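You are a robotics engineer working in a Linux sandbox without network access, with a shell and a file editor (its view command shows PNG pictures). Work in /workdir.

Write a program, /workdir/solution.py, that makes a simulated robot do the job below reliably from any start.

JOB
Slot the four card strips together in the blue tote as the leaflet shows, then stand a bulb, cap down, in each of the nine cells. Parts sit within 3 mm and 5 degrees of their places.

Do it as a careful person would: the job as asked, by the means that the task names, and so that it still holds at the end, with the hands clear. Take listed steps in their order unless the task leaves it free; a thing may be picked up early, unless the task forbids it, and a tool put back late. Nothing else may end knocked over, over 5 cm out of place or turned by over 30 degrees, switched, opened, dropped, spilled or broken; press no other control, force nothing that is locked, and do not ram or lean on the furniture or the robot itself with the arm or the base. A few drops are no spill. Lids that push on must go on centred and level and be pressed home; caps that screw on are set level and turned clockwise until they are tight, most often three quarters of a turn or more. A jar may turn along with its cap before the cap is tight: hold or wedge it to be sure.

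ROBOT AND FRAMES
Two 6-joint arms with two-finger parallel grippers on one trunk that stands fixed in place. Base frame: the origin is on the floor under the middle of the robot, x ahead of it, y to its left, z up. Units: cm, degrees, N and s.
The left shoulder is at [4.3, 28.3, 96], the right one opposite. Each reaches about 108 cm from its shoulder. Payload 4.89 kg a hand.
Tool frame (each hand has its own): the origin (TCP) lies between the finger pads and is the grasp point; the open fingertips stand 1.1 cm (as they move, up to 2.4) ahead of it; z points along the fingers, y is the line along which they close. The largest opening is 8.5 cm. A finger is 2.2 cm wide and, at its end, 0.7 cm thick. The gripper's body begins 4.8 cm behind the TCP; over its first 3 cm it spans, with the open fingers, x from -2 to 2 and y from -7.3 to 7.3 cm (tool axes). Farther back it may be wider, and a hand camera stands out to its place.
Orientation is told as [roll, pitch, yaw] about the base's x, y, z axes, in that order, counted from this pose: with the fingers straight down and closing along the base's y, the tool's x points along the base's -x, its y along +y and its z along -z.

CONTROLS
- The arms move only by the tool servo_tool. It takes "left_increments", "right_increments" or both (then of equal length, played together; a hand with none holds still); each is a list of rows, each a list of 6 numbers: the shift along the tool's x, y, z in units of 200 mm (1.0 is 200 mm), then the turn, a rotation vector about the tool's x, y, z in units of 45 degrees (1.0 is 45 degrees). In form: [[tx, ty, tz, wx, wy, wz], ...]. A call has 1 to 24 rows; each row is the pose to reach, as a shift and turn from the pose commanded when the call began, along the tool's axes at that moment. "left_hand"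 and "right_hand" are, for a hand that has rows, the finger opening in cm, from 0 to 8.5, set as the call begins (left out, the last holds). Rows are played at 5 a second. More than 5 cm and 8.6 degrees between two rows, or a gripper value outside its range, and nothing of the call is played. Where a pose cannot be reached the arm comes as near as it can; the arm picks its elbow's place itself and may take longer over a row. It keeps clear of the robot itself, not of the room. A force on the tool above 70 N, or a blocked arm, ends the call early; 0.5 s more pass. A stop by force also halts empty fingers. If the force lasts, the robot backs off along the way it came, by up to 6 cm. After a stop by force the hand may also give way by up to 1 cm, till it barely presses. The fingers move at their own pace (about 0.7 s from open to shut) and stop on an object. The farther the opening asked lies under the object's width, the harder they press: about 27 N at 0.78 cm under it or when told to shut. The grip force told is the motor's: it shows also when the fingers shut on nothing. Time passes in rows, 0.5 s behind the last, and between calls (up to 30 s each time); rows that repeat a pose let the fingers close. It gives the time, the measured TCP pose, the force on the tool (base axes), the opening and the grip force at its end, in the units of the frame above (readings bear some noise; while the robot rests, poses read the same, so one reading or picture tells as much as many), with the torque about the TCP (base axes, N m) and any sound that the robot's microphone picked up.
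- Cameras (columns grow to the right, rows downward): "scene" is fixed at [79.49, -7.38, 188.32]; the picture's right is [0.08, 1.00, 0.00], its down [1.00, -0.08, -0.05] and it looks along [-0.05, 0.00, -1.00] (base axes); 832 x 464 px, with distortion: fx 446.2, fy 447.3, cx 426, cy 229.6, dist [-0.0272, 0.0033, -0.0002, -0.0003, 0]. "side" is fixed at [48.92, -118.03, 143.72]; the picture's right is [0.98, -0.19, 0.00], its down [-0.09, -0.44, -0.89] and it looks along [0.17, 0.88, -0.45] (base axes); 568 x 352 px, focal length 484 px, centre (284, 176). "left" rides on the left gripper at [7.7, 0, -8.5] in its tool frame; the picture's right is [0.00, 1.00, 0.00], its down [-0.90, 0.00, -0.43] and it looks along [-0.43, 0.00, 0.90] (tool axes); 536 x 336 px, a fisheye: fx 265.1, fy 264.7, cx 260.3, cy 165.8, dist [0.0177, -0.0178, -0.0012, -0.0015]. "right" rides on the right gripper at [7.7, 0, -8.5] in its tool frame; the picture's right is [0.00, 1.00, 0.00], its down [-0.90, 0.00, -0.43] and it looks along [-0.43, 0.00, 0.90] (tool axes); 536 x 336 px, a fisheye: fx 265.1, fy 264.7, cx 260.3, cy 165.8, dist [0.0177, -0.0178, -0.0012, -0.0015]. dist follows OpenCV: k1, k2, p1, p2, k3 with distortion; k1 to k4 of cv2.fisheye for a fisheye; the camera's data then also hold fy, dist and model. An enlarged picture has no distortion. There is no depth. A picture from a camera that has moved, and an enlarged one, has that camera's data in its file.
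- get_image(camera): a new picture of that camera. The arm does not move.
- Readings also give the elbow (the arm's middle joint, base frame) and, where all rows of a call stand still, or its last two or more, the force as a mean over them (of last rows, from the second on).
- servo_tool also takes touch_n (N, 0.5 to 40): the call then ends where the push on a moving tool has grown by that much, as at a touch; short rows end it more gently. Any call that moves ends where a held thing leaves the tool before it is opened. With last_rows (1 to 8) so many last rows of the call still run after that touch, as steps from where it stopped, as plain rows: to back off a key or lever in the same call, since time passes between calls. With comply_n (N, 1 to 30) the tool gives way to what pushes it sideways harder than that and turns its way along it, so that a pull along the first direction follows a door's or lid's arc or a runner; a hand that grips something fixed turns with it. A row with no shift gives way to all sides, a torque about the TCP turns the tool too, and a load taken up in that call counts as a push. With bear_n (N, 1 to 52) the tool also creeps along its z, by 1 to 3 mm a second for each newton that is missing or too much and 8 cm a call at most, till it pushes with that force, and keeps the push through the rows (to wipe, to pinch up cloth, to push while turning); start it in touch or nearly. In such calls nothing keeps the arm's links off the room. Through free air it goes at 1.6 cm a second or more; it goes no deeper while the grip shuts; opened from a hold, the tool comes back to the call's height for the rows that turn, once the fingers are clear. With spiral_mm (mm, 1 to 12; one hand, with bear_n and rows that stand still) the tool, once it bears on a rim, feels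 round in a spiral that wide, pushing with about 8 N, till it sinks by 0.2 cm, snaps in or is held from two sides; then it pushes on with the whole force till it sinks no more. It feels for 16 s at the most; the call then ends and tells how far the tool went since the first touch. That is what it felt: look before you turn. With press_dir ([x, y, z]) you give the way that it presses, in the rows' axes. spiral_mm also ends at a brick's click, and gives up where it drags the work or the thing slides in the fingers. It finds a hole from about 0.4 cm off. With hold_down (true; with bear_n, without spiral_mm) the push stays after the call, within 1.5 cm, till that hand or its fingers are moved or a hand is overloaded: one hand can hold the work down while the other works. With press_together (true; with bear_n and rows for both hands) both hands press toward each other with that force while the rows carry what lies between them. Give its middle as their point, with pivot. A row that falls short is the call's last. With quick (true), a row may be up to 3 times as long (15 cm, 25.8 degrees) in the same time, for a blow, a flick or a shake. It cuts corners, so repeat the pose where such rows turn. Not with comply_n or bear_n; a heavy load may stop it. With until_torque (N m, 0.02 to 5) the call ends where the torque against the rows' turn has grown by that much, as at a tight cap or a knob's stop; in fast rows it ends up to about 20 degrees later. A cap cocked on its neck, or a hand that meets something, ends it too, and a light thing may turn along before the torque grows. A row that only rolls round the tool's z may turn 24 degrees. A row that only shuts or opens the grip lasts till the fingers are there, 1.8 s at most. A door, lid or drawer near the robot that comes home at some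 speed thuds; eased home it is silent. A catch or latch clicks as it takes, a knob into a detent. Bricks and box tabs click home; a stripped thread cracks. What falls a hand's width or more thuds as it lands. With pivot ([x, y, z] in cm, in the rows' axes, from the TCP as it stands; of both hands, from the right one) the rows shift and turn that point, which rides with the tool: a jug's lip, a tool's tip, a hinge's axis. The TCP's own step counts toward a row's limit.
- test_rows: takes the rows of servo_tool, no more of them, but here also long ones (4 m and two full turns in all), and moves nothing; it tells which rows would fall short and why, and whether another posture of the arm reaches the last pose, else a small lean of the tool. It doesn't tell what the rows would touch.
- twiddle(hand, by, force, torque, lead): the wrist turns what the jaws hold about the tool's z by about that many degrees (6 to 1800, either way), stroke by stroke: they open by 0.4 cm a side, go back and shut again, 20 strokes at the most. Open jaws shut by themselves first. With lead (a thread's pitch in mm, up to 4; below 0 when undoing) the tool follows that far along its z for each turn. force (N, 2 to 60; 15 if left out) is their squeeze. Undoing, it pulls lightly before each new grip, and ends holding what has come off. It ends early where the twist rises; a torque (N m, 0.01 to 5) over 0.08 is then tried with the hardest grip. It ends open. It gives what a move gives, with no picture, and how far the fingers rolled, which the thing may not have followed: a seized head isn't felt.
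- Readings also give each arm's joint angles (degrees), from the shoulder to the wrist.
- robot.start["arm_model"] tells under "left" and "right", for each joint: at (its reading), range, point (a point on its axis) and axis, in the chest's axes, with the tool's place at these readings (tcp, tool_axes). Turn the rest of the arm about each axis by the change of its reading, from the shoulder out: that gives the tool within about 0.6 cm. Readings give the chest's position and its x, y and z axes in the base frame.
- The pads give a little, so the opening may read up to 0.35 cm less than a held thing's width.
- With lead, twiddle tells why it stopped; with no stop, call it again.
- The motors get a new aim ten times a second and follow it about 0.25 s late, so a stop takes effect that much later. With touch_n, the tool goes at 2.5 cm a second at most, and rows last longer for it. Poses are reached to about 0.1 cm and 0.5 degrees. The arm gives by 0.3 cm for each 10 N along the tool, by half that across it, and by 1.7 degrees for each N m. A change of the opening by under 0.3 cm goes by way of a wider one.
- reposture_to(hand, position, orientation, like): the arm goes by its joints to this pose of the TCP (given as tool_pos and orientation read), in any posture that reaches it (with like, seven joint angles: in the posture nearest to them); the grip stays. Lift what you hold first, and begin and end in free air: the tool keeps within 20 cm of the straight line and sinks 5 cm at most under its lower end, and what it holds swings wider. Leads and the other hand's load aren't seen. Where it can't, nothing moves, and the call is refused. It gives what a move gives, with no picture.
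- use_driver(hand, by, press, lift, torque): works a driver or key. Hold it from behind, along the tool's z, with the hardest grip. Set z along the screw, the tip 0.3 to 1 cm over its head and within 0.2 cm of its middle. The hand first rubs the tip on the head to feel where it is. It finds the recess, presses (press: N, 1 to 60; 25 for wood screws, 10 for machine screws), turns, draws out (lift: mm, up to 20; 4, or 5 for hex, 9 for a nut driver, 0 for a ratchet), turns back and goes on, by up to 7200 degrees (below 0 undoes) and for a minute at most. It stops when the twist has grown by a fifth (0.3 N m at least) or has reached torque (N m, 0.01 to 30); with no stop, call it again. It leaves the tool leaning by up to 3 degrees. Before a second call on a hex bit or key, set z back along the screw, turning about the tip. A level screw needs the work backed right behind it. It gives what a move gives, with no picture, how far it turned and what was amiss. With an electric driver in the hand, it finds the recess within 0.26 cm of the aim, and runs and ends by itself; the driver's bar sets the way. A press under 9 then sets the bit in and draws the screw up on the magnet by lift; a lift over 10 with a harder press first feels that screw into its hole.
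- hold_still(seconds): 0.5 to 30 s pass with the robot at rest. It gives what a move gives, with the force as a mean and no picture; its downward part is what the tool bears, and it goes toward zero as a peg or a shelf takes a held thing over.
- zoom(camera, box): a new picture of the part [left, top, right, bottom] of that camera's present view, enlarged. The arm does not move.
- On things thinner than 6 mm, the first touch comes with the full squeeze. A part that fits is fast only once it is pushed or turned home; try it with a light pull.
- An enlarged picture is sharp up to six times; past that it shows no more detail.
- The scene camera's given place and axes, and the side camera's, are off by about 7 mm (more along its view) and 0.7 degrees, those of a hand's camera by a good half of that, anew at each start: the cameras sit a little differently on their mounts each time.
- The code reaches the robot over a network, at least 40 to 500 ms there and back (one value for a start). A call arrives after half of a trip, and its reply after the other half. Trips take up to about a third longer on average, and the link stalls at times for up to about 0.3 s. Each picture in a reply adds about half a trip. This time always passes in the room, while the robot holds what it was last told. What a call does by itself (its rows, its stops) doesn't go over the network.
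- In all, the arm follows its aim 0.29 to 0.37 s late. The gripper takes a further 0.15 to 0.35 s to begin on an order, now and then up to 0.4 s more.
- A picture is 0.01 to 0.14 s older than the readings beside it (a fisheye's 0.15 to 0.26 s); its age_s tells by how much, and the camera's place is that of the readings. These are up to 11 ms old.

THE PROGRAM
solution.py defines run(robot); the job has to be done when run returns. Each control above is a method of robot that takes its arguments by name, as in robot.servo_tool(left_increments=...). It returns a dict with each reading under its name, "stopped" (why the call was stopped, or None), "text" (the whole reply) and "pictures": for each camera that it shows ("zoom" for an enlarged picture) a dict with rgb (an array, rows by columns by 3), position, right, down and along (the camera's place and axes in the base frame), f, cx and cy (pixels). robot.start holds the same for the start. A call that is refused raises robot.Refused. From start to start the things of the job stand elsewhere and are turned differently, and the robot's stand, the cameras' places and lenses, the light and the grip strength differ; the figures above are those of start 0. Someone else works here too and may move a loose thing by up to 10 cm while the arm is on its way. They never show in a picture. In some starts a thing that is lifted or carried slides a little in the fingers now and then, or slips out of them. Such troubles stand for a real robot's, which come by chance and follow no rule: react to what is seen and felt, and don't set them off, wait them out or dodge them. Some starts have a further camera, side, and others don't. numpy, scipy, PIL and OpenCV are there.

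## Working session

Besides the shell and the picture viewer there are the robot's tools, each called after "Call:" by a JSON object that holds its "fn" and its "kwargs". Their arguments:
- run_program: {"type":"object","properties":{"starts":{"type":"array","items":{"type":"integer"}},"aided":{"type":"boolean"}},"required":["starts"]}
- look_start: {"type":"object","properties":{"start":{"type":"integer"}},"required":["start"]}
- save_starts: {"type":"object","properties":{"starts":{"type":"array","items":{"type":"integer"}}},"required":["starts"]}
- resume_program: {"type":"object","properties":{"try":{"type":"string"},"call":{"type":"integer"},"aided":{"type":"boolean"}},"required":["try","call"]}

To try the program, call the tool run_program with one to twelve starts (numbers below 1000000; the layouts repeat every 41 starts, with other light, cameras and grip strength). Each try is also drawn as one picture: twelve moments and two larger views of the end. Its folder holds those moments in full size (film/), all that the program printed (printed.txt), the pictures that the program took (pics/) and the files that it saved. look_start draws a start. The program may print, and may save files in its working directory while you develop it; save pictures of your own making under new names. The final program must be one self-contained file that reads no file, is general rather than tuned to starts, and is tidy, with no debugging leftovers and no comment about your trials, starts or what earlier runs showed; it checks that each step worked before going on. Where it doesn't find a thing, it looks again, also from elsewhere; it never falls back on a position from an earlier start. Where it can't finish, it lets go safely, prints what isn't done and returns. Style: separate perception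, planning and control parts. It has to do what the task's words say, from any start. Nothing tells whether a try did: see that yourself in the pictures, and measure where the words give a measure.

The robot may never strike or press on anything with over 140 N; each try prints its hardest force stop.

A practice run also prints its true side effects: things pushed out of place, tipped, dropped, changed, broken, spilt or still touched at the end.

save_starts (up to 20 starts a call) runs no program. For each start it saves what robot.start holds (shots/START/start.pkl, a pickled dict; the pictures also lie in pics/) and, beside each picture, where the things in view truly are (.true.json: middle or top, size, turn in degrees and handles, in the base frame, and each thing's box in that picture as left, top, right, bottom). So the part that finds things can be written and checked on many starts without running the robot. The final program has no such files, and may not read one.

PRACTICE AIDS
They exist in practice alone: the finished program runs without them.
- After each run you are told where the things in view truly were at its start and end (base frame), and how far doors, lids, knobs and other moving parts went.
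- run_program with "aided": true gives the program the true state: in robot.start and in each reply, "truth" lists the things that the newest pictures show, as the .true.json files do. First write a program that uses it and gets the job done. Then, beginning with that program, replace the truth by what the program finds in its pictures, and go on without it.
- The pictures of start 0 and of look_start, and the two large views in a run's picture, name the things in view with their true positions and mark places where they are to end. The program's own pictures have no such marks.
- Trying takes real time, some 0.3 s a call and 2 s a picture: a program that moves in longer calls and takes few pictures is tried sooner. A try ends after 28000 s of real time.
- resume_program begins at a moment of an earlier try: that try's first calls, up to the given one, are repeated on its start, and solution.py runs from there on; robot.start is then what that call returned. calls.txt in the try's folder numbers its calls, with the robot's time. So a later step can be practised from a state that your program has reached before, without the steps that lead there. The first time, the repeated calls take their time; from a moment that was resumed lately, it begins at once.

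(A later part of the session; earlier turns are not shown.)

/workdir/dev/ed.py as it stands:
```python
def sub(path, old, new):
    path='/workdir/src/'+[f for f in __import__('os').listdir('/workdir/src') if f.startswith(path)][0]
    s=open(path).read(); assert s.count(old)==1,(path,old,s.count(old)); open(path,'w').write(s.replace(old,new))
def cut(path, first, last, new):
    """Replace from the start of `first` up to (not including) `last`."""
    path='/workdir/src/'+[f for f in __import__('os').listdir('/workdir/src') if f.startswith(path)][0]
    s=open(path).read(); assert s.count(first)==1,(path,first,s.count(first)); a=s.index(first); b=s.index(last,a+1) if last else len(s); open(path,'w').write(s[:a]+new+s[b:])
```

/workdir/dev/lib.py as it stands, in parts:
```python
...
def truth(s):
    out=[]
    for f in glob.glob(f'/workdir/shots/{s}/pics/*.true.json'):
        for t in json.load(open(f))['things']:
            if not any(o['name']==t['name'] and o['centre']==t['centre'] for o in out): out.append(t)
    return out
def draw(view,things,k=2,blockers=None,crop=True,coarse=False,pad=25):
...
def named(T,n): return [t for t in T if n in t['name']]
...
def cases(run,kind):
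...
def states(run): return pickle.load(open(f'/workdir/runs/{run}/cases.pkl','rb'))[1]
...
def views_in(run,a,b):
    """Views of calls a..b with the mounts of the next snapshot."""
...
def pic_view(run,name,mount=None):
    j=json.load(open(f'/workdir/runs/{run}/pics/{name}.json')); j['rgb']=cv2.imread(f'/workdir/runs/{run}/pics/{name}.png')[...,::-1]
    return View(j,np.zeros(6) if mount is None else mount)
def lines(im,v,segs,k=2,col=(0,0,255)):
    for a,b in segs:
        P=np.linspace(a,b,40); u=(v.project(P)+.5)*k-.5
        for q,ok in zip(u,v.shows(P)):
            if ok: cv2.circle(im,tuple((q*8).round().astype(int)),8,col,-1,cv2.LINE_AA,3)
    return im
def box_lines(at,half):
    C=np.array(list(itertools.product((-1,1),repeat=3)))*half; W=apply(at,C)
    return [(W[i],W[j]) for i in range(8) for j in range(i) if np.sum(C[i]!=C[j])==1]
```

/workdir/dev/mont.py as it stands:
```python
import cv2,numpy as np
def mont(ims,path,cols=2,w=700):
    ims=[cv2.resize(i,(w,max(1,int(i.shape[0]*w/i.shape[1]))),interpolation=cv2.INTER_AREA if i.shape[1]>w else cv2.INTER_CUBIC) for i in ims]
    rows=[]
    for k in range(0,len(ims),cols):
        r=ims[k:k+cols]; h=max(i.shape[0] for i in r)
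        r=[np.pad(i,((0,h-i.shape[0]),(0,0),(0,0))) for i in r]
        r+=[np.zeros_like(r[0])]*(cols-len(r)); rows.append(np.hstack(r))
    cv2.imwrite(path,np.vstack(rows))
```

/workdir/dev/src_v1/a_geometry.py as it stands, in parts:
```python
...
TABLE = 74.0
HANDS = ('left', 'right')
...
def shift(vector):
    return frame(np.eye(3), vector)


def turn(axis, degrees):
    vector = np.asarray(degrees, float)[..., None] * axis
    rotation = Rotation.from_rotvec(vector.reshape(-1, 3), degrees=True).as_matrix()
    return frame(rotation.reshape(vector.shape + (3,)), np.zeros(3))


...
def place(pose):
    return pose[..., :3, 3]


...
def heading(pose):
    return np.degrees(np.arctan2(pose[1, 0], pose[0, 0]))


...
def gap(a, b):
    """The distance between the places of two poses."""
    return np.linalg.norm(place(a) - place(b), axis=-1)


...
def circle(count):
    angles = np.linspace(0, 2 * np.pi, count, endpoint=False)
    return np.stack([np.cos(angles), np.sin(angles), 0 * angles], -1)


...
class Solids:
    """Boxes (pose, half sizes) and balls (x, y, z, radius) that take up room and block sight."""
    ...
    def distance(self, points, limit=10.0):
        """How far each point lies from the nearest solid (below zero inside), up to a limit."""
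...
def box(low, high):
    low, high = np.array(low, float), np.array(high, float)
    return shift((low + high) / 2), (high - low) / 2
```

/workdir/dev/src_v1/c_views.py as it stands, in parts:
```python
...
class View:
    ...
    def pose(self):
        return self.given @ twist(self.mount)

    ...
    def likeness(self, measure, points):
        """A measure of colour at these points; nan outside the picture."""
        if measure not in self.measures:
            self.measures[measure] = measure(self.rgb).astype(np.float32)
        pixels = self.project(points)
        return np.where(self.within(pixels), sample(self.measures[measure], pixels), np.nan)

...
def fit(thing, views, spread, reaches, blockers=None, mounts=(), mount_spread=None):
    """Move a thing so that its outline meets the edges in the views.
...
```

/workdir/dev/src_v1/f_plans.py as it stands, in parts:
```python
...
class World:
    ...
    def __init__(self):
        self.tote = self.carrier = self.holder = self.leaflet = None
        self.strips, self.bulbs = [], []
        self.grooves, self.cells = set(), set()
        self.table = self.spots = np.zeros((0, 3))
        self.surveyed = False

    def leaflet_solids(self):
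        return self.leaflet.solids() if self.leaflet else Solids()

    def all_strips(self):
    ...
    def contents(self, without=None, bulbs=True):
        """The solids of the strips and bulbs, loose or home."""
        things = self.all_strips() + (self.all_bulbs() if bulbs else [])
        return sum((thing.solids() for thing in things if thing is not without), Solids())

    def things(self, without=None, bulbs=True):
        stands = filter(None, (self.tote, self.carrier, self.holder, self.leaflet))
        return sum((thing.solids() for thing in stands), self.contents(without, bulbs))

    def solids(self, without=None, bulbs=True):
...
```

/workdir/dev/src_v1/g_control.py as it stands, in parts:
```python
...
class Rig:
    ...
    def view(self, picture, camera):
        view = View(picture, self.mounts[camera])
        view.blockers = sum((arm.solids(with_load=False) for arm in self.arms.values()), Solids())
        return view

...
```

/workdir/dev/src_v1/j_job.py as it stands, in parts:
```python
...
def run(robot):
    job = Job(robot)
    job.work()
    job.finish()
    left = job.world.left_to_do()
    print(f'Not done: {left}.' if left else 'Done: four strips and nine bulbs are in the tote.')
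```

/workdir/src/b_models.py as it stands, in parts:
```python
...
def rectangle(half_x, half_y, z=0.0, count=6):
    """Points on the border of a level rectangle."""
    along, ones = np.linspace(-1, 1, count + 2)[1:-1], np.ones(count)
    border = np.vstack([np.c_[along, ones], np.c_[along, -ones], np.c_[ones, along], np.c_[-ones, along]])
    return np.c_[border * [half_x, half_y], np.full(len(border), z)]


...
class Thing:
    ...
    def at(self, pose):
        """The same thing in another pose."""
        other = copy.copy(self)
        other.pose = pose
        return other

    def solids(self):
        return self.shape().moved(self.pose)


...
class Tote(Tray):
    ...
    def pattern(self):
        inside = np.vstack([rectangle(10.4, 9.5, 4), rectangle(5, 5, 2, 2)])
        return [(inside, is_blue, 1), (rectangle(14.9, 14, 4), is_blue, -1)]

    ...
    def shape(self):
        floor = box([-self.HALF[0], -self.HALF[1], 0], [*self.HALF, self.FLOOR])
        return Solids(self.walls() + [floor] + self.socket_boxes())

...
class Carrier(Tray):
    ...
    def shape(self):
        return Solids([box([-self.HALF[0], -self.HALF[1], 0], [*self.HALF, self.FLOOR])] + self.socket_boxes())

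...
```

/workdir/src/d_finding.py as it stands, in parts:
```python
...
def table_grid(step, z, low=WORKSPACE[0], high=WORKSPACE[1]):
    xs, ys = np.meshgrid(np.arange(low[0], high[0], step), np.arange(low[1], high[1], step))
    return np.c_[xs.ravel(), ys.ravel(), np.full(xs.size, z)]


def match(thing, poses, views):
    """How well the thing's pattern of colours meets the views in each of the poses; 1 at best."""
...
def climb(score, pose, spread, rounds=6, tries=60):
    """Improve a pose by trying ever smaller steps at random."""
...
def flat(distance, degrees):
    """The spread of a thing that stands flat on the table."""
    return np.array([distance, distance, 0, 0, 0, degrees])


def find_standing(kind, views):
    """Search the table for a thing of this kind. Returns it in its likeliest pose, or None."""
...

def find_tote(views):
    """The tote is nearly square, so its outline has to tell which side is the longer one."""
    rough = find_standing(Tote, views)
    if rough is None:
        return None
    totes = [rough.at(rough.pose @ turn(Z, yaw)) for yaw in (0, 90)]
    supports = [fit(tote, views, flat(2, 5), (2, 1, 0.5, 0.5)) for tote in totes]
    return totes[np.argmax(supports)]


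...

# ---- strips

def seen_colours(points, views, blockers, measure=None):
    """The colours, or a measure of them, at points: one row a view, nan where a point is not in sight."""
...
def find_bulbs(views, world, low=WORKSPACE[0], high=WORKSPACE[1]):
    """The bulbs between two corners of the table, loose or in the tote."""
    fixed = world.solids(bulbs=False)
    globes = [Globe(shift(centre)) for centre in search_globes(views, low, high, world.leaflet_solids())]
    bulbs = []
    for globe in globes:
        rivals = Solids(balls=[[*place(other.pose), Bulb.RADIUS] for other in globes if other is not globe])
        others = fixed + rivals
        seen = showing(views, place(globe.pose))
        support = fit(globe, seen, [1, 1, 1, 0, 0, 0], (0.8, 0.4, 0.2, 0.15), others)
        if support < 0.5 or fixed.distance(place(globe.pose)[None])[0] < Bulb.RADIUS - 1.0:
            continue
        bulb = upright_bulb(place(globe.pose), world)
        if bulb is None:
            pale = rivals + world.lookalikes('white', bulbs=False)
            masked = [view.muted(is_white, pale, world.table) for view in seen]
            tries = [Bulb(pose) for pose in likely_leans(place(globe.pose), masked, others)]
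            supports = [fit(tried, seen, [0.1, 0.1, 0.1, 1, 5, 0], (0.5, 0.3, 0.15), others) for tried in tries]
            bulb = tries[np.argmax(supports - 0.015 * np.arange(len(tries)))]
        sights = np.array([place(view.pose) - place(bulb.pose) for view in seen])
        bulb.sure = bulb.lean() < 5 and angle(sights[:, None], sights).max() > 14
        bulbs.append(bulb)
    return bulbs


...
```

View /workdir/view/m.png

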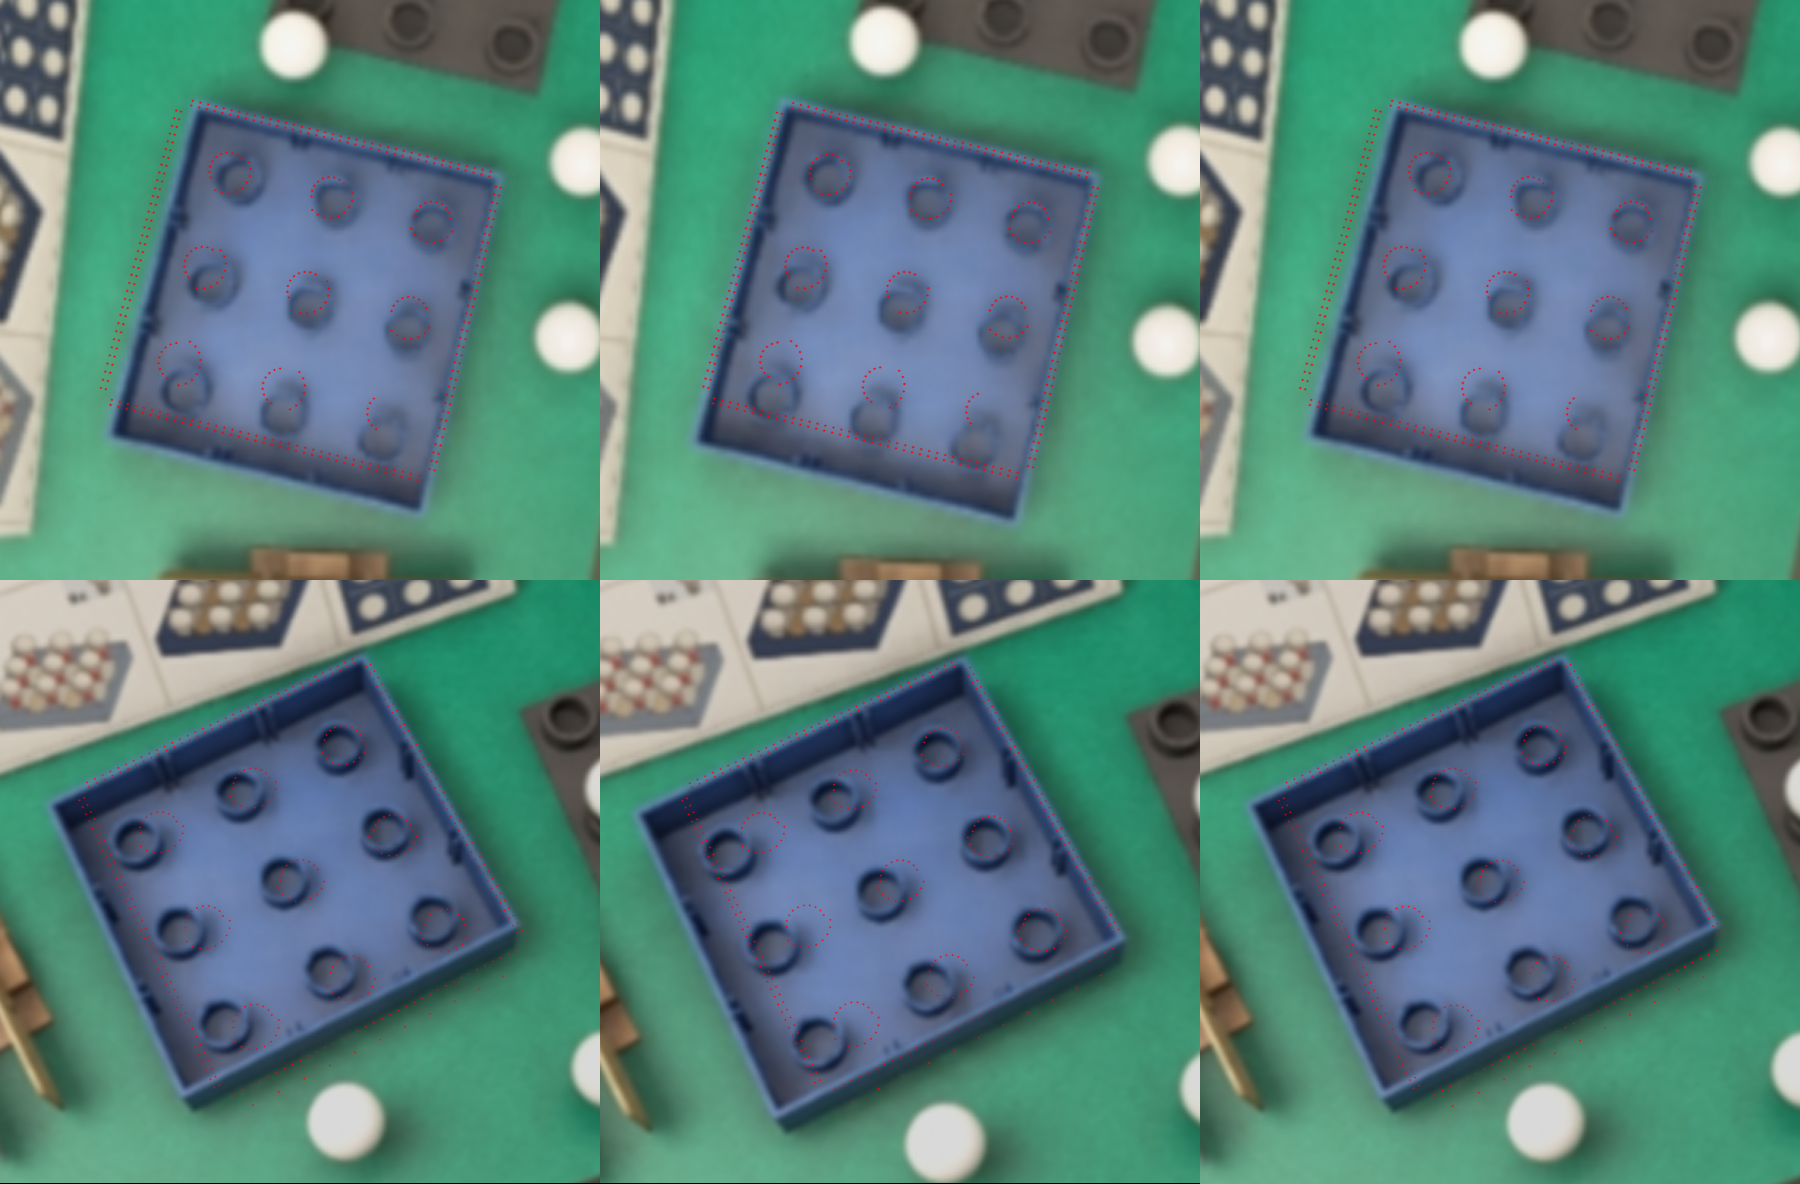

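```bash
cd /workdir/dev; python3 - <<'E'
from ed import *
cut('d','def find_tote(views):','# ---- strips','''def fit_around(thing, views, distance):
    """Fit a standing thing from several starts around its pose. Returns the best, and its support."""
    tries = [thing.at(thing.pose @ shift(distance * offset)) for offset in np.vstack([np.zeros(3), circle(6)])]
    supports = [fit(tried, views, flat(2, 5), (2 * distance, distance, 0.5, 0.3)) for tried in tries]
    return tries[np.argmax(supports)], max(supports)


def find_tote(views):
    """The tote is nearly square, so its outline has to tell which side is the longer one."""
    rough = find_standing(Tote, views)
    return rough and max((fit_around(rough.at(rough.pose @ turn(Z, yaw)), views, 1.5) for yaw in (0, 90)),
                         key=lambda found: found[1])[0]


def find_again(kind, known, views):
    """A standing thing in its present pose: where it was, if it shows there, or else where it fits best."""
    thing, support = fit_around(known, views, 1.0) if known else (None, -1.0)
    rough = find_standing(kind, views) if support < 0.6 else None
    other, better = fit_around(rough, views, 1.0) if rough else (None, -1.0)
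    return other if better > support + 0.2 else thing if support > 0.4 else known


def calibrate(tote, views, scene, mounts):
    """Fit the tote and the cameras' mounts together. Returns whether all pictures agree."""
    for mount in mounts.values():
        mount[:] = 0
    hands = [mounts[hand] for hand in HANDS]
    fit(tote, views, flat(3, 3), (2.5, 1.5, 1, 0.5), mounts=hands, mount_spread=[0.3] * 6)
    fit(tote, views, flat(1, 1), (0.4, 0.25, 0.15, 0.1), mounts=hands, mount_spread=[0.4] * 6)
    if len(views) < 4 or any(fit(tote, [view], flat(0, 0), (0.15,)) < 0.6 for view in views):
        return False
    rough, _ = climb(lambda poses: match(tote, poses, [scene]), tote.pose, flat(1.5, 0.5))
    seeming, _ = fit_around(tote.at(rough), [scene], 1.5)
    scene.mount[:3] = place(tote.pose - seeming.pose) @ scene.given[:3, :3]
    fit(tote, [scene], flat(0, 0), (1, 0.5, 0.3, 0.2), mounts=[scene.mount], mount_spread=[0.7, 0.7, 1.2, *[0.7] * 3])
    return True


def find_holder(views):
    """The holder, with its outline fitted; or None."""
    rough = find_standing(Holder, views)
    if rough is None:
        return None
    holders = [rough.at(rough.pose @ shift(0.8 * offset)) for offset in np.vstack([np.zeros(3), circle(4)])]
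    return max(holders, key=lambda holder: fit(holder, views, flat(1, 4), (1.0, 0.6, 0.4, 0.2)))


def depths_within(points, others):
    """How far each of the other points lies within the convex figure that the points make on the table."""
    if len(points) < 3:
        return np.full(len(others), -np.inf)
    hull = cv2.convexHull(points[:, :2].astype(np.float32))
    return np.array([cv2.pointPolygonTest(hull, (x, y), True) for x, y, _ in others])


def find_table(view):
    """Places all over the table's top, and those among them that lie well within its edges."""
    grid = table_grid(2.0, TABLE)
    depths = depths_within(grid[view.likeness(is_green, grid) > 0.9], grid)
    return grid[depths >= 0], grid[depths > 9]


def find_clutter(views, known):
    """Boxes for the large things that have no part in the job: they stand where no view shows the table's top."""
    step, grid = 1.5, table_grid(1.5, TABLE)
    greens = seen_colours(grid, views, known, is_green)[..., 0]
    bare = np.any(greens > 0.9, axis=0)
    covered = ~bare & np.any(greens <= 0.9, axis=0) & (known.distance(grid) > 1) & (depths_within(grid[bare], grid) > 0)
    grid = grid.reshape(-1, np.sum(grid[:, 1] == grid[0, 1]), 3)
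    covered = covered.reshape(grid.shape[:2])
    large = ndimage.binary_dilation(ndimage.binary_opening(covered, np.ones((4, 4))), iterations=3, mask=covered)
    rows = ndimage.label(large, [[0, 1, 0]] * 3)[0]
    return Solids([box(grid[row].min((0, 1)) - [step, step, 0], grid[row].max((0, 1)) + [step, step, 9.5])
                   for row in ndimage.find_objects(rows)])


''')
sub('d','world.leaflet_solids())]','world.bystanders())]')
sub('f','''        self.table = self.spots = np.zeros((0, 3))
''','''        self.table = self.spots = np.zeros((0, 3))
        self.clutter = Solids()
''')
sub('f','''    def leaflet_solids(self):
        return self.leaflet.solids() if self.leaflet else Solids()
''','''    def bystanders(self):
        """The solids of the things that only stand by."""
        return self.leaflet.solids() + self.clutter if self.leaflet else self.clutter
''')
sub('f','''        stands = filter(None, (self.tote, self.carrier, self.holder, self.leaflet))
        return sum((thing.solids() for thing in stands), self.contents(without, bulbs))
''','''        stands = filter(None, (self.tote, self.carrier, self.holder))
        return sum((thing.solids() for thing in stands), self.contents(without, bulbs) + self.bystanders())
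''')
E
cat > t_by.py <<'E'
"""Scene calibration, carrier and leaflet on the first survey of tries; the tote in the last scene picture."""
from lib import *
from multiprocessing import Pool
def one(run):
    names=sorted(os.path.basename(f)[:-4] for f in glob.glob(f'/workdir/runs/{run}/pics/*.png') if not os.path.basename(f).startswith('000'))
    M={c:np.zeros(6) for c in ('left','right','scene')}
    P=lambda n: pic_view(run,n,M[n[4:]])
    s=int(run.split('start')[1]); scene=P(names[0]); t0=time.time(); tote=find_tote([scene]); ok=calibrate(tote,[P(n) for n in names[1:7]],scene,M)
    t=named(truth(s%41)+truth(s%41+41 if s%41<19 else s%41),'carrier'); t=t[0]['centre'] if t else [0,0,0]
    c=find_again(Carrier,None,[scene]); l=find_again(Leaflet,None,[scene]); dt=time.time()-t0
    f=lambda t: '%.2f'%fit(t,[scene],flat(0,0),(.3,))
    last=P([n for n in names if 'scene' in n][-1]); full=find_tote([last])
    c2=find_again(Carrier,c,[last]); l2=find_again(Leaflet,l,[last])
    print(s,ok,M['scene'].round(1),'car',(place(c.pose)-t)[:2].round(1),f(c),'leaf',f(l),'| end: full tote',full and (place(full.pose-tote.pose)[:2].round(1),round((heading(full.pose)-heading(tote.pose)+90)%180-90)),'%.1f %.1f'%(gap(c2.pose,c.pose),gap(l2.pose,l.pose)),'%.1fs'%dt,flush=True)
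if __name__=='__main__':
    runs=[os.path.basename(r) for p in sys.argv[1:] for r in sorted(glob.glob(f'/workdir/runs/{p}*'),key=lambda r:int(r.split('start')[-1]))]
    with Pool(2) as p: p.map(one,runs,1)
E
OMP_NUM_THREADS=1 python3 t_by.py 021 022 023 | sed 's/array//; s/  */ /g'
```

```text
83 True [ 2.4 0.8 -0.5 -0.1 0.1 0.2] car [0.1 0. ] 0.96 leaf 1.00 | end: full tote None 0.0 0.0 3.1s
82 True [-0.9 -2. 0.8 0. -0. 0.1] car [-0. -0.2] 0.79 leaf 1.00 | end: full tote None 0.0 0.0 3.3s
85 True [-0.8 -1.1 0.2 -0. -0. 0.1] car [0.1 0. ] 0.94 leaf 1.00 | end: full tote None 0.0 0.0 3.2s
84 True [-0.2 1.1 0.4 -0.1 -0.1 -0.8] car [-0. -0.] 0.86 leaf 0.95 | end: full tote (([-7. , 1.7]), 0) 0.0 0.0 3.2s
87 True [ 2. 0.8 2.6 -0.2 -0.1 -0.2] car [ 0.2 -0. ] 0.79 leaf 1.00 | end: full tote None 0.0 0.0 3.4s
86 True [0.1 0.5 0.1 0. 0. 0.6] car [0.1 0. ] 0.74 leaf 1.00 | end: full tote (([0.3, 0. ]), 0) 0.0 0.0 3.4s
88 True [ 0.2 0.8 0.5 0.1 -0. -0.6] car [-0. 0.1] 0.94 leaf 1.00 | end: full tote (([0.1, 0.1]), 0) 0.0 0.0 3.0s
89 True [ 0.1 -0.3 -0.3 0. 0.1 -0. ] car [ 0.1 -0.1] 0.71 leaf 1.00 | end: full tote None 0.0 0.0 3.3s
90 True [ 0.7 -0.4 1.3 -0. -0.1 0.5] car [-0. -0.2] 0.92 leaf 1.00 | end: full tote None 0.0 0.0 3.2s
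91 True [ 0.8 -0.8 0.9 -0.1 0.1 0.3] car [-0. 0.2] 0.80 leaf 0.89 | end: full tote (([0.2, 0. ]), 0) 0.0 0.0 3.4s
92 True [ 1.2 1.2 0.7 -0.1 0. 0.6] car [-0.1 -0. ] 0.93 leaf 1.00 | end: full tote (([ 0.3, -0.3]), 0) 0.0 0.0 3.3s
93 True [ 0.2 0.2 -0.9 -0.1 0.1 0.4] car [-0. -0.] 0.87 leaf 1.00 | end: full tote None 0.0 0.0 3.3s
94 True [-0.4 -0.8 -0.3 -0. -0. 0. ] car [-0.1 -0.2] 0.74 leaf 1.00 | end: full tote None 0.0 0.0 3.2s
95 True [ 0.1 -0.3 0.5 -0.1 0. 0.2] car [-0.1 -0.2] 0.90 leaf 0.91 | end: full tote None 0.0 0.0 3.3s
96 True [ 0.3 -0.8 -1. -0. 0.1 0.6] car [-0. 0.1] 0.84 leaf 0.93 | end: full tote None 0.0 0.0 3.3s
97 True [ 1. -0.5 -1.1 -0. -0. 0. ] car [-0.2 -0.1] 0.87 leaf 1.00 | end: full tote None 0.0 0.0 3.3s
98 True [-0.9 1.7 0.5 -0.1 -0. -0.2] car [-0.2 -0.2] 0.83 leaf 1.00 | end: full tote None 0.0 0.0 3.4s
99 True [-0.4 -1.6 0.6 -0.1 -0. -0.3] car [-0.1 -0. ] 0.81 leaf 1.00 | end: full tote None 0.0 0.0 3.3s
101 True [-0.1 0.9 0. -0. 0. -0.2] car [-0.1 0.1] 0.95 leaf 1.00 | end: full tote None 0.0 0.0 3.3s
100 True [-0.6 0.9 1.1 -0.1 0. 0.5] car [-0.2 -0.2] 0.96 leaf 1.00 | end: full tote (([-0.1, -0.1]), 0) 0.0 0.0 3.3s
102 True [-0.2 0.3 -0.8 0. 0. 0.1] car [-0. -0.1] 0.90 leaf 0.99 | end: full tote None 0.0 0.0 3.3s
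103 True [-0.6 -1. 1.4 0.1 -0.1 -0.3] car [ 87.4 -30.6] 0.73 leaf 1.00 | end: full tote (([-0.1, -0.1]), 0) 0.0 0.0 3.5s
104 True [-1.1 -0.8 0.1 -0.1 -0.1 0.4] car [ 0.2 -0.2] 0.91 leaf 0.89 | end: full tote None 0.0 0.0 3.2s
105 True [ 0.9 2. 1.2 -0.1 0. 0.1] car [-0. -0.1] 0.78 leaf 1.00 | end: full tote None 0.0 0.0 3.5s
106 True [-0.4 -0.4 0.8 0.2 -0.1 -0.8] car [ 0.1 -0.2] 0.87 leaf 1.00 | end: full tote (([0.4, 0. ]), 0) 0.0 0.0 3.4s
107 True [ 0.3 1.6 0.4 -0. 0. 0.2] car [-0.2 -0.2] 0.87 leaf 0.88 | end: full tote None 0.0 0.0 3.2s
108 True [-0.4 0.1 1.5 -0.1 -0. 0.4] car [-0. -0.] 0.80 leaf 1.00 | end: full tote (([0.1, 0.1]), 0) 0.0 0.0 3.3s
109 True [ 1. -0.4 0.3 -0.1 0. 0.4] car [-0. 0.1] 0.85 leaf 0.95 | end: full tote None 0.0 0.0 3.2s
110 True [-0.5 -0.4 0.4 0.1 0.1 -0.8] car [-0.1 0. ] 0.96 leaf 1.00 | end: full tote (([0.2, 0. ]), 0) 0.0 0.0 3.2s
111 True [-0.3 -0.1 -0.6 0. -0. -0.4] car [-0.1 -0.2] 0.86 leaf 0.90 | end: full tote (([-1.1, -8.4]), 0) 0.0 0.0 3.4s
112 True [ 0.7 0.4 0.6 -0.1 0. 0.4] car [ 0.1 -0. ] 0.92 leaf 1.00 | end: full tote None 0.0 0.0 3.2s
113 True [-0.3 -0.1 0.3 0. -0.2 -0.9] car [ 0.2 -0.2] 0.90 leaf 1.00 | end: full tote None 0.0 0.0 3.4s
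114 True [-1.4 -0. 1.5 -0.1 -0.1 -1.1] car [0.3 0. ] 0.90 leaf 1.00 | end: full tote None 0.0 23.2 3.3s
115 True [ 2.6 -0.8 1.1 0. 0.2 -0.1] car [-0.1 0.3] 0.83 leaf 1.00 | end: full tote (([-0. , 0.2]), 0) 0.0 0.0 3.4s
116 True [ 0.9 -0.9 0.1 0. 0. -0.2] car [-0.2 0. ] 0.96 leaf 1.00 | end: full tote None 0.0 0.0 3.2s
117 True [ 0.2 -1.1 -0.8 0.1 0.1 -0. ] car [ 0.1 -0.1] 0.80 leaf 1.00 | end: full tote None 0.0 0.0 3.1s
```

```bash
cd /workdir/dev; python3 - <<'E'
from ed import *
sub('b',"return [(inside, is_blue, 1), (rectangle(14.9, 14, 4), is_blue, -1)]","return [(inside, is_blue, 2), (inside, is_green, -2), (rectangle(14.9, 14, 4), is_blue, -1)]")
E
OMP_NUM_THREADS=1 python3 t_by.py 021 022 023 | sed 's/array//; s/  */ /g; s/\[[^]]*\] car//' | cut -d' ' -f1,2,3- | awk '{printf "%s; ", $0} END {print ""}' | sed 's/ leaf [0-9.]* | end: full tote//g; s/0.0 0.0 [0-9.]*s//g'
cat > t_clutter.py <<'E'
from lib import *
from multiprocessing import Pool
def one(run):
    S=states(run); out=[]; ims=[]
    for a,b in zip(S,S[1:]+[None]):
        if b is None or a['surveyed'] or not b['surveyed']: continue
        V,w=views_in(run,a['i']+1,b['i']); sc=[v for v in V if v.cam=='scene']
        if not sc or any(x[2] for x in b['arms'].values()): continue
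        w.leaflet=find_again(Leaflet,None,sc[-1:]); t0=time.time()
        c=find_clutter(V,w.things()); dt=time.time()-t0
        P=np.array([[*(place(at)-h)[:2],*(place(at)+h)[:2]] for at,h in c.boxes]).reshape(-1,4)
        near=P[P[:,0]<104]
        out.append(f"{b['i']}:{len(V)}v {len(P)}b "+(f"{P[:,:2].min(0).round()}..{P[:,2:].max(0).round()}" if len(P) else '')+(f' NEAR {near[:,:2].min(0).round()}..{near[:,2:].max(0).round()}' if len(near) else ''))
        if len(near) or not ims: ims.append(lines(draw(sc[-1],[],1,crop=False),sc[-1],[l for x in c.boxes for l in box_lines(*x)],1))
    print(run[4:],' | '.join(out),flush=True); return ims
if __name__=='__main__':
    runs=[os.path.basename(r) for p in sys.argv[1:] for r in sorted(glob.glob(f'/workdir/runs/{p}*'),key=lambda r:int(r.split('start')[-1])) if os.path.exists(r+'/cases.pkl')]
    with Pool(2) as p: ims=sum(p.map(one,runs,1),[])
    mont(ims,'/workdir/view/m.png',6,330)
E
OMP_NUM_THREADS=1 python3 t_clutter.py 021 022
```

```text
83 True  [0.1 0. ] 0.96 (([ 0. , -0.1]), -1) ; 82 True  [-0. -0.2] 0.79 (([ 0.3, -6.1]), 0) ; 85 True  [0.1 0. ] 0.94 (([-5.6, -0.3]), 0) ; 84 True  [-0. -0.] 0.86 (([ 0.3, -0.1]), 0) ; 87 True  [ 0.2 -0. ] 0.79 None ; 86 True  [0.1 0. ] 0.74 (([0.3, 0. ]), 0) ; 88 True  [-0. 0.1] 0.94 (([0.1, 0.1]), 0) ; 89 True  [ 0.1 -0.1] 0.71 (([ 0.1, -0. ]), 0) ; 90 True  [-0. -0.2] 0.92 (([ 0.2, -0.1]), 0) ; 91 True  [-0. 0.2] 0.80 (([0.2, 0. ]), 0) ; 92 True  [-0.1 -0. ] 0.93 (([ 0.3, -0.3]), 0) ; 93 True  [-0. -0.] 0.87 (([-2.8, 0. ]), -49) ; 94 True  [-0.1 -0.2] 0.74 (([-0. , -0.1]), 0) ; 95 True  [-0.1 -0.2] 0.90 None ; 96 True  [-0. 0.1] 0.84 None ; 97 True  [-0.2 -0.1] 0.87 (([-0. , -0.1]), 0) ; 98 True  [-0.1 -0.2] 0.83 (([34.5, 15.5]), -80) ; 99 True  [-0.1 -0. ] 0.81 (([0.1, 0. ]),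 0) ; 100 True  [-0.2 -0.2] 0.96 (([-0. , -0.1]), 0) ; 101 True  [-0.1 0.1] 0.95 None ; 102 True  [-0. -0.1] 0.90 (([-0. , 0.1]), 0) ; 103 True  [ 87.4 -30.6] 0.73 (([-0. , -0.1]), 0) ; 104 True  [ 0.2 -0.2] 0.91 (([49.6, 24.8]), -10) ; 105 True  [-0. -0.1] 0.78 (([ 0.1, -0.1]), 0) ; 106 True  [ 0.1 -0.2] 0.87 (([0.4, 0. ]), 0) ; 107 True  [-0.2 -0.2] 0.87 (([ 0.2, -0. ]), 0) ; 109 True  [-0. 0.1] 0.85 None ; 108 True  [-0. -0.] 0.80 (([0.1, 0.1]), 0) ; 110 True  [-0.1 0. ] 0.96 (([0.2, 0. ]), 0) ; 111 True  [-0.1 -0.2] 0.86 (([-0.1, 0. ]), 0) ; 112 True  [ 0.1 -0.1] 0.92 (([0.2, 0. ]), 0) ; 113 True  [ 0.2 -0.2] 0.90 (([0.1, 0. ]), 0) ; 114 True  [0.3 0. ] 0.90 (([-1.3, 1.4]), -2) 0.0 23.2 3.1s; 115 True  [-0.1 0.3] 0.83 (([-0. , 0.2]), 0) ; 116 True  [-0.2 0. ] 0.96 None ; 117 True  [ 0.1 -0.1] 0.80 (([0.1, 0.1]), 0) ; 
start82 32:13v 7b [ 44. -62.]..[56.  8.] NEAR [ 44. -62.]..[56.  8.]
start83 31:13v 0b 
start84 32:13v 0b 
start85 30:13v 12b [ 44. -38.]..[60. 54.] NEAR [ 44. -38.]..[60. 54.]
start86 30:13v 14b [ 44. -14.]..[56. 58.] NEAR [ 44. -14.]..[56. 58.]
start88 31:13v 9b [ 47. -48.]..[60. 58.] NEAR [ 47. -48.]..[60. 58.] | 179:5v 0b 
start87 74:30v 0b  | 333:5v 4b [113. -66.]..[120. -52.]
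start89 31:13v 0b 
start91 32:13v 8b [108. -62.]..[120. -32.]
start90 32:13v 0b  | 113:13v 4b [113. -60.]..[120. -42.] | 295:9v 4b [113. -60.]..[120. -44.]
start92 32:13v 20b [ 44. -68.]..[84. 26.] NEAR [ 44. -68.]..[84. 26.] | 119:15v 12b [ 44. -47.]..[60. 49.] NEAR [ 44. -47.]..[60. 49.]
start93 31:13v 0b  | 226:5v 0b  | 394:5v 0b 
start94 31:13v 0b 
start96 32:13v 7b [108. -53.]..[120. -24.]
start95 31:13v 4b [113. -56.]..[120. -41.] | 135:5v 4b [113. -59.]..[120. -41.]
start98 31:13v 0b 
start97 32:13v 8b [108. -64.]..[120. -35.] | 174:5v 7b [108. -60.]..[120. -34.]
start99 32:13v 0b 
start100 32:13v 0b 
start101 32:13v 7b [108. -47.]..[120. -17.] | 134:5v 7b [108. -50.]..[120. -18.]
start102 32:13v 0b  | 148:5v 0b 
start103 32:13v 0b 
start105 32:13v 0b 
start104 31:13v 8b [48. -5.]..[60. 61.] NEAR [48. -5.]..[60. 61.] | 297:5v 0b 
```

```bash
cd /workdir; wc -l src/*.py; cat src/h_survey.py
```

```text
   177 src/a_geometry.py
   369 src/b_models.py
   179 src/c_views.py
   449 src/d_finding.py
   227 src/e_reach.py
   449 src/f_plans.py
   219 src/g_control.py
   135 src/h_survey.py
   194 src/i_handling.py
   116 src/j_job.py
  2514 total
# ======================================================================================
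# Control: looking for the things
# ======================================================================================

class Scout:
    """Takes the pictures that keep the world up to date."""

    def __init__(self, rig):
        self.rig, self.world = rig, rig.world
        self.calibrated = False

    def views_of(self, target, distance, count, steep=50):
        """Pictures of a place from the free hand nearest to it, or else from above."""
        views = []
        for arm in sorted(self.rig.arms.values(), key=lambda arm: np.linalg.norm(target - shoulder(arm.hand))):
            if arm.load is None and len(views) < count:
                views += self.rig.look_around(arm, target, distance, count - len(views), steep)
        return views or [self.rig.look('scene')]

    def sweep(self):
        """Pictures of the whole table from the hands."""
        return [view for y in (40, 12, -12, -40) for view in self.views_of(np.array([80, y, TABLE]), 45, 1, 65)]

    def survey(self):
        """Find everything anew."""
        world, rig = self.world, self.rig
        world.surveyed = False
        for arm in rig.arms.values():
            rig.park(arm)
        scene = rig.look('scene')
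        world.leaflet = world.leaflet or find_standing(Leaflet(None), [scene], range(-60, 61, 10))
        tote_views = self.locate_tote(scene)
        loaded = any(arm.load for arm in rig.arms.values())
        for arm in rig.arms.values():
            arm.heard_fall = loaded
        if not loaded:
            self.locate_stands(scene)
            self.locate_strips(scene, tote_views)
            self.locate_bulbs(scene, tote_views)
        world.surveyed = True

    def locate_tote(self, scene):
        """Find the tote exactly. Returns the close pictures of it."""
        world = self.world
        contents = world.contents() + self.rig.loads()
        for attempt in range(3):
            if attempt or world.tote is None:
                found = find_tote(self.sweep() if attempt == 2 else [self.rig.look('scene') if attempt else scene])
                if found is None:
                    continue
                world.move_tote(found)
                contents = world.contents() + self.rig.loads()
            middle = place(world.tote.pose) + 3 * Z
            if not self.calibrated:
                views = [view for arm in self.rig.arms.values() for view in self.rig.look_around(arm, middle, 30, 3)]
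                self.calibrated = calibrate(world.tote, views, scene, self.rig.mounts)
                if self.calibrated:
                    return views
            else:
                views = self.views_of(middle, 30, 2, 55)
                if fit(world.tote, views, flat(2, 4), (1.5, 0.8, 0.4, 0.2, 0.12), contents) > 0.55:
                    return views
        raise Setback('the tote was not found')

    def locate_stands(self, scene):
        world = self.world
        if world.leaflet:
            fit(world.leaflet, [scene], flat(2, 3), (3, 2, 1))
        world.carrier = find_standing(Carrier(None), [scene], range(-45, 45, 10))
        if world.carrier:
            fit(world.carrier, [scene], flat(1, 5), (1.5, 1, 0.5, 0.3))
        world.table, world.spots = find_table(scene)

    def locate_strips(self, scene, tote_views):
        """Find each strip: home, in the holder, or astray."""
        world = self.world
        world.strips = [strip for strip in world.strips if not strip.stray]
        for key in Tote.GROOVES:
            if key not in world.grooves and is_home(Strip(key[0], world.tote.groove(key)), tote_views, world.solids()):
                world.grooves.add(key)
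        if not world.open_grooves():
            return
        holder_views = self.search_holder(scene)
        for colour in list(world.missing_strips().elements()):
            self.search_stray(colour, scene, holder_views)

    def search_holder(self, scene):
        """Find the holder and the strips that stand in it. Returns the close pictures of it."""
        world = self.world
        rough = find_holder([scene]) or world.holder or find_holder(self.sweep())
        if rough is None:
            return []
        views = self.views_of(place(rough.pose) + 4 * Z, 30, 4, 45)
        if world.holder is None or not still_there(world.holder, views, world.contents()):
            world.holder, world.strips = align_holder(find_holder(views) or rough, views), []
        world.strips += find_racked_strips(views + [scene], world)
        return views

    def search_stray(self, colour, scene, holder_views):
        """Look for a strip at the holder, wherever its colour shows, and at the tote."""
        world = self.world
        places = [(place(world.holder.pose), holder_views)] if world.holder else []
        places += [(middle, []) for middle in stray_patches(colour, scene, world) + [place(world.tote.pose)]]
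        best, most = [], 0.55
        for middle, views in places:
            if most < 0.78:
                views = views or self.views_of(middle + 2 * Z, 32, 3, 40)
                strip, sureness = find_stray_strip(colour, middle, views + [scene], world)
                if sureness > most:
                    best, most = [strip], sureness
        world.strips += best

    def locate_bulbs(self, scene, tote_views):
        world = self.world
        views = [scene]
        middle = place((world.carrier or world.tote).pose) + 3 * Z
        views += self.views_of(middle, 48, 2, 55)
        if world.carrier:
            fit(world.carrier, views, flat(1, 3), (0.5, 0.3, 0.2))
        world.sort_bulbs(find_bulbs(views + tote_views[-2:], world))
        if len(world.bulbs) + len(world.cells) < len(Tote.CELLS):
            views += self.sweep()
            world.sort_bulbs(find_bulbs(views + tote_views[-2:], world))

    def look_closer(self, bulb):
        """Find the bulbs around one of them anew, from near by."""
        middle = place(bulb.pose)
        views = self.views_of(middle, 24, 4 if self.world.tote.covers(middle) else 2, 45)
        found = find_bulbs(views, self.world, middle[:2] - 9, middle[:2] + 9)
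        near = [one for one in found if gap(one.pose, bulb.pose) < 3]
        if not near:
            raise Setback('a bulb is not where it seemed to be')
        bulb.pose, bulb.sure = near[0].pose, True
```

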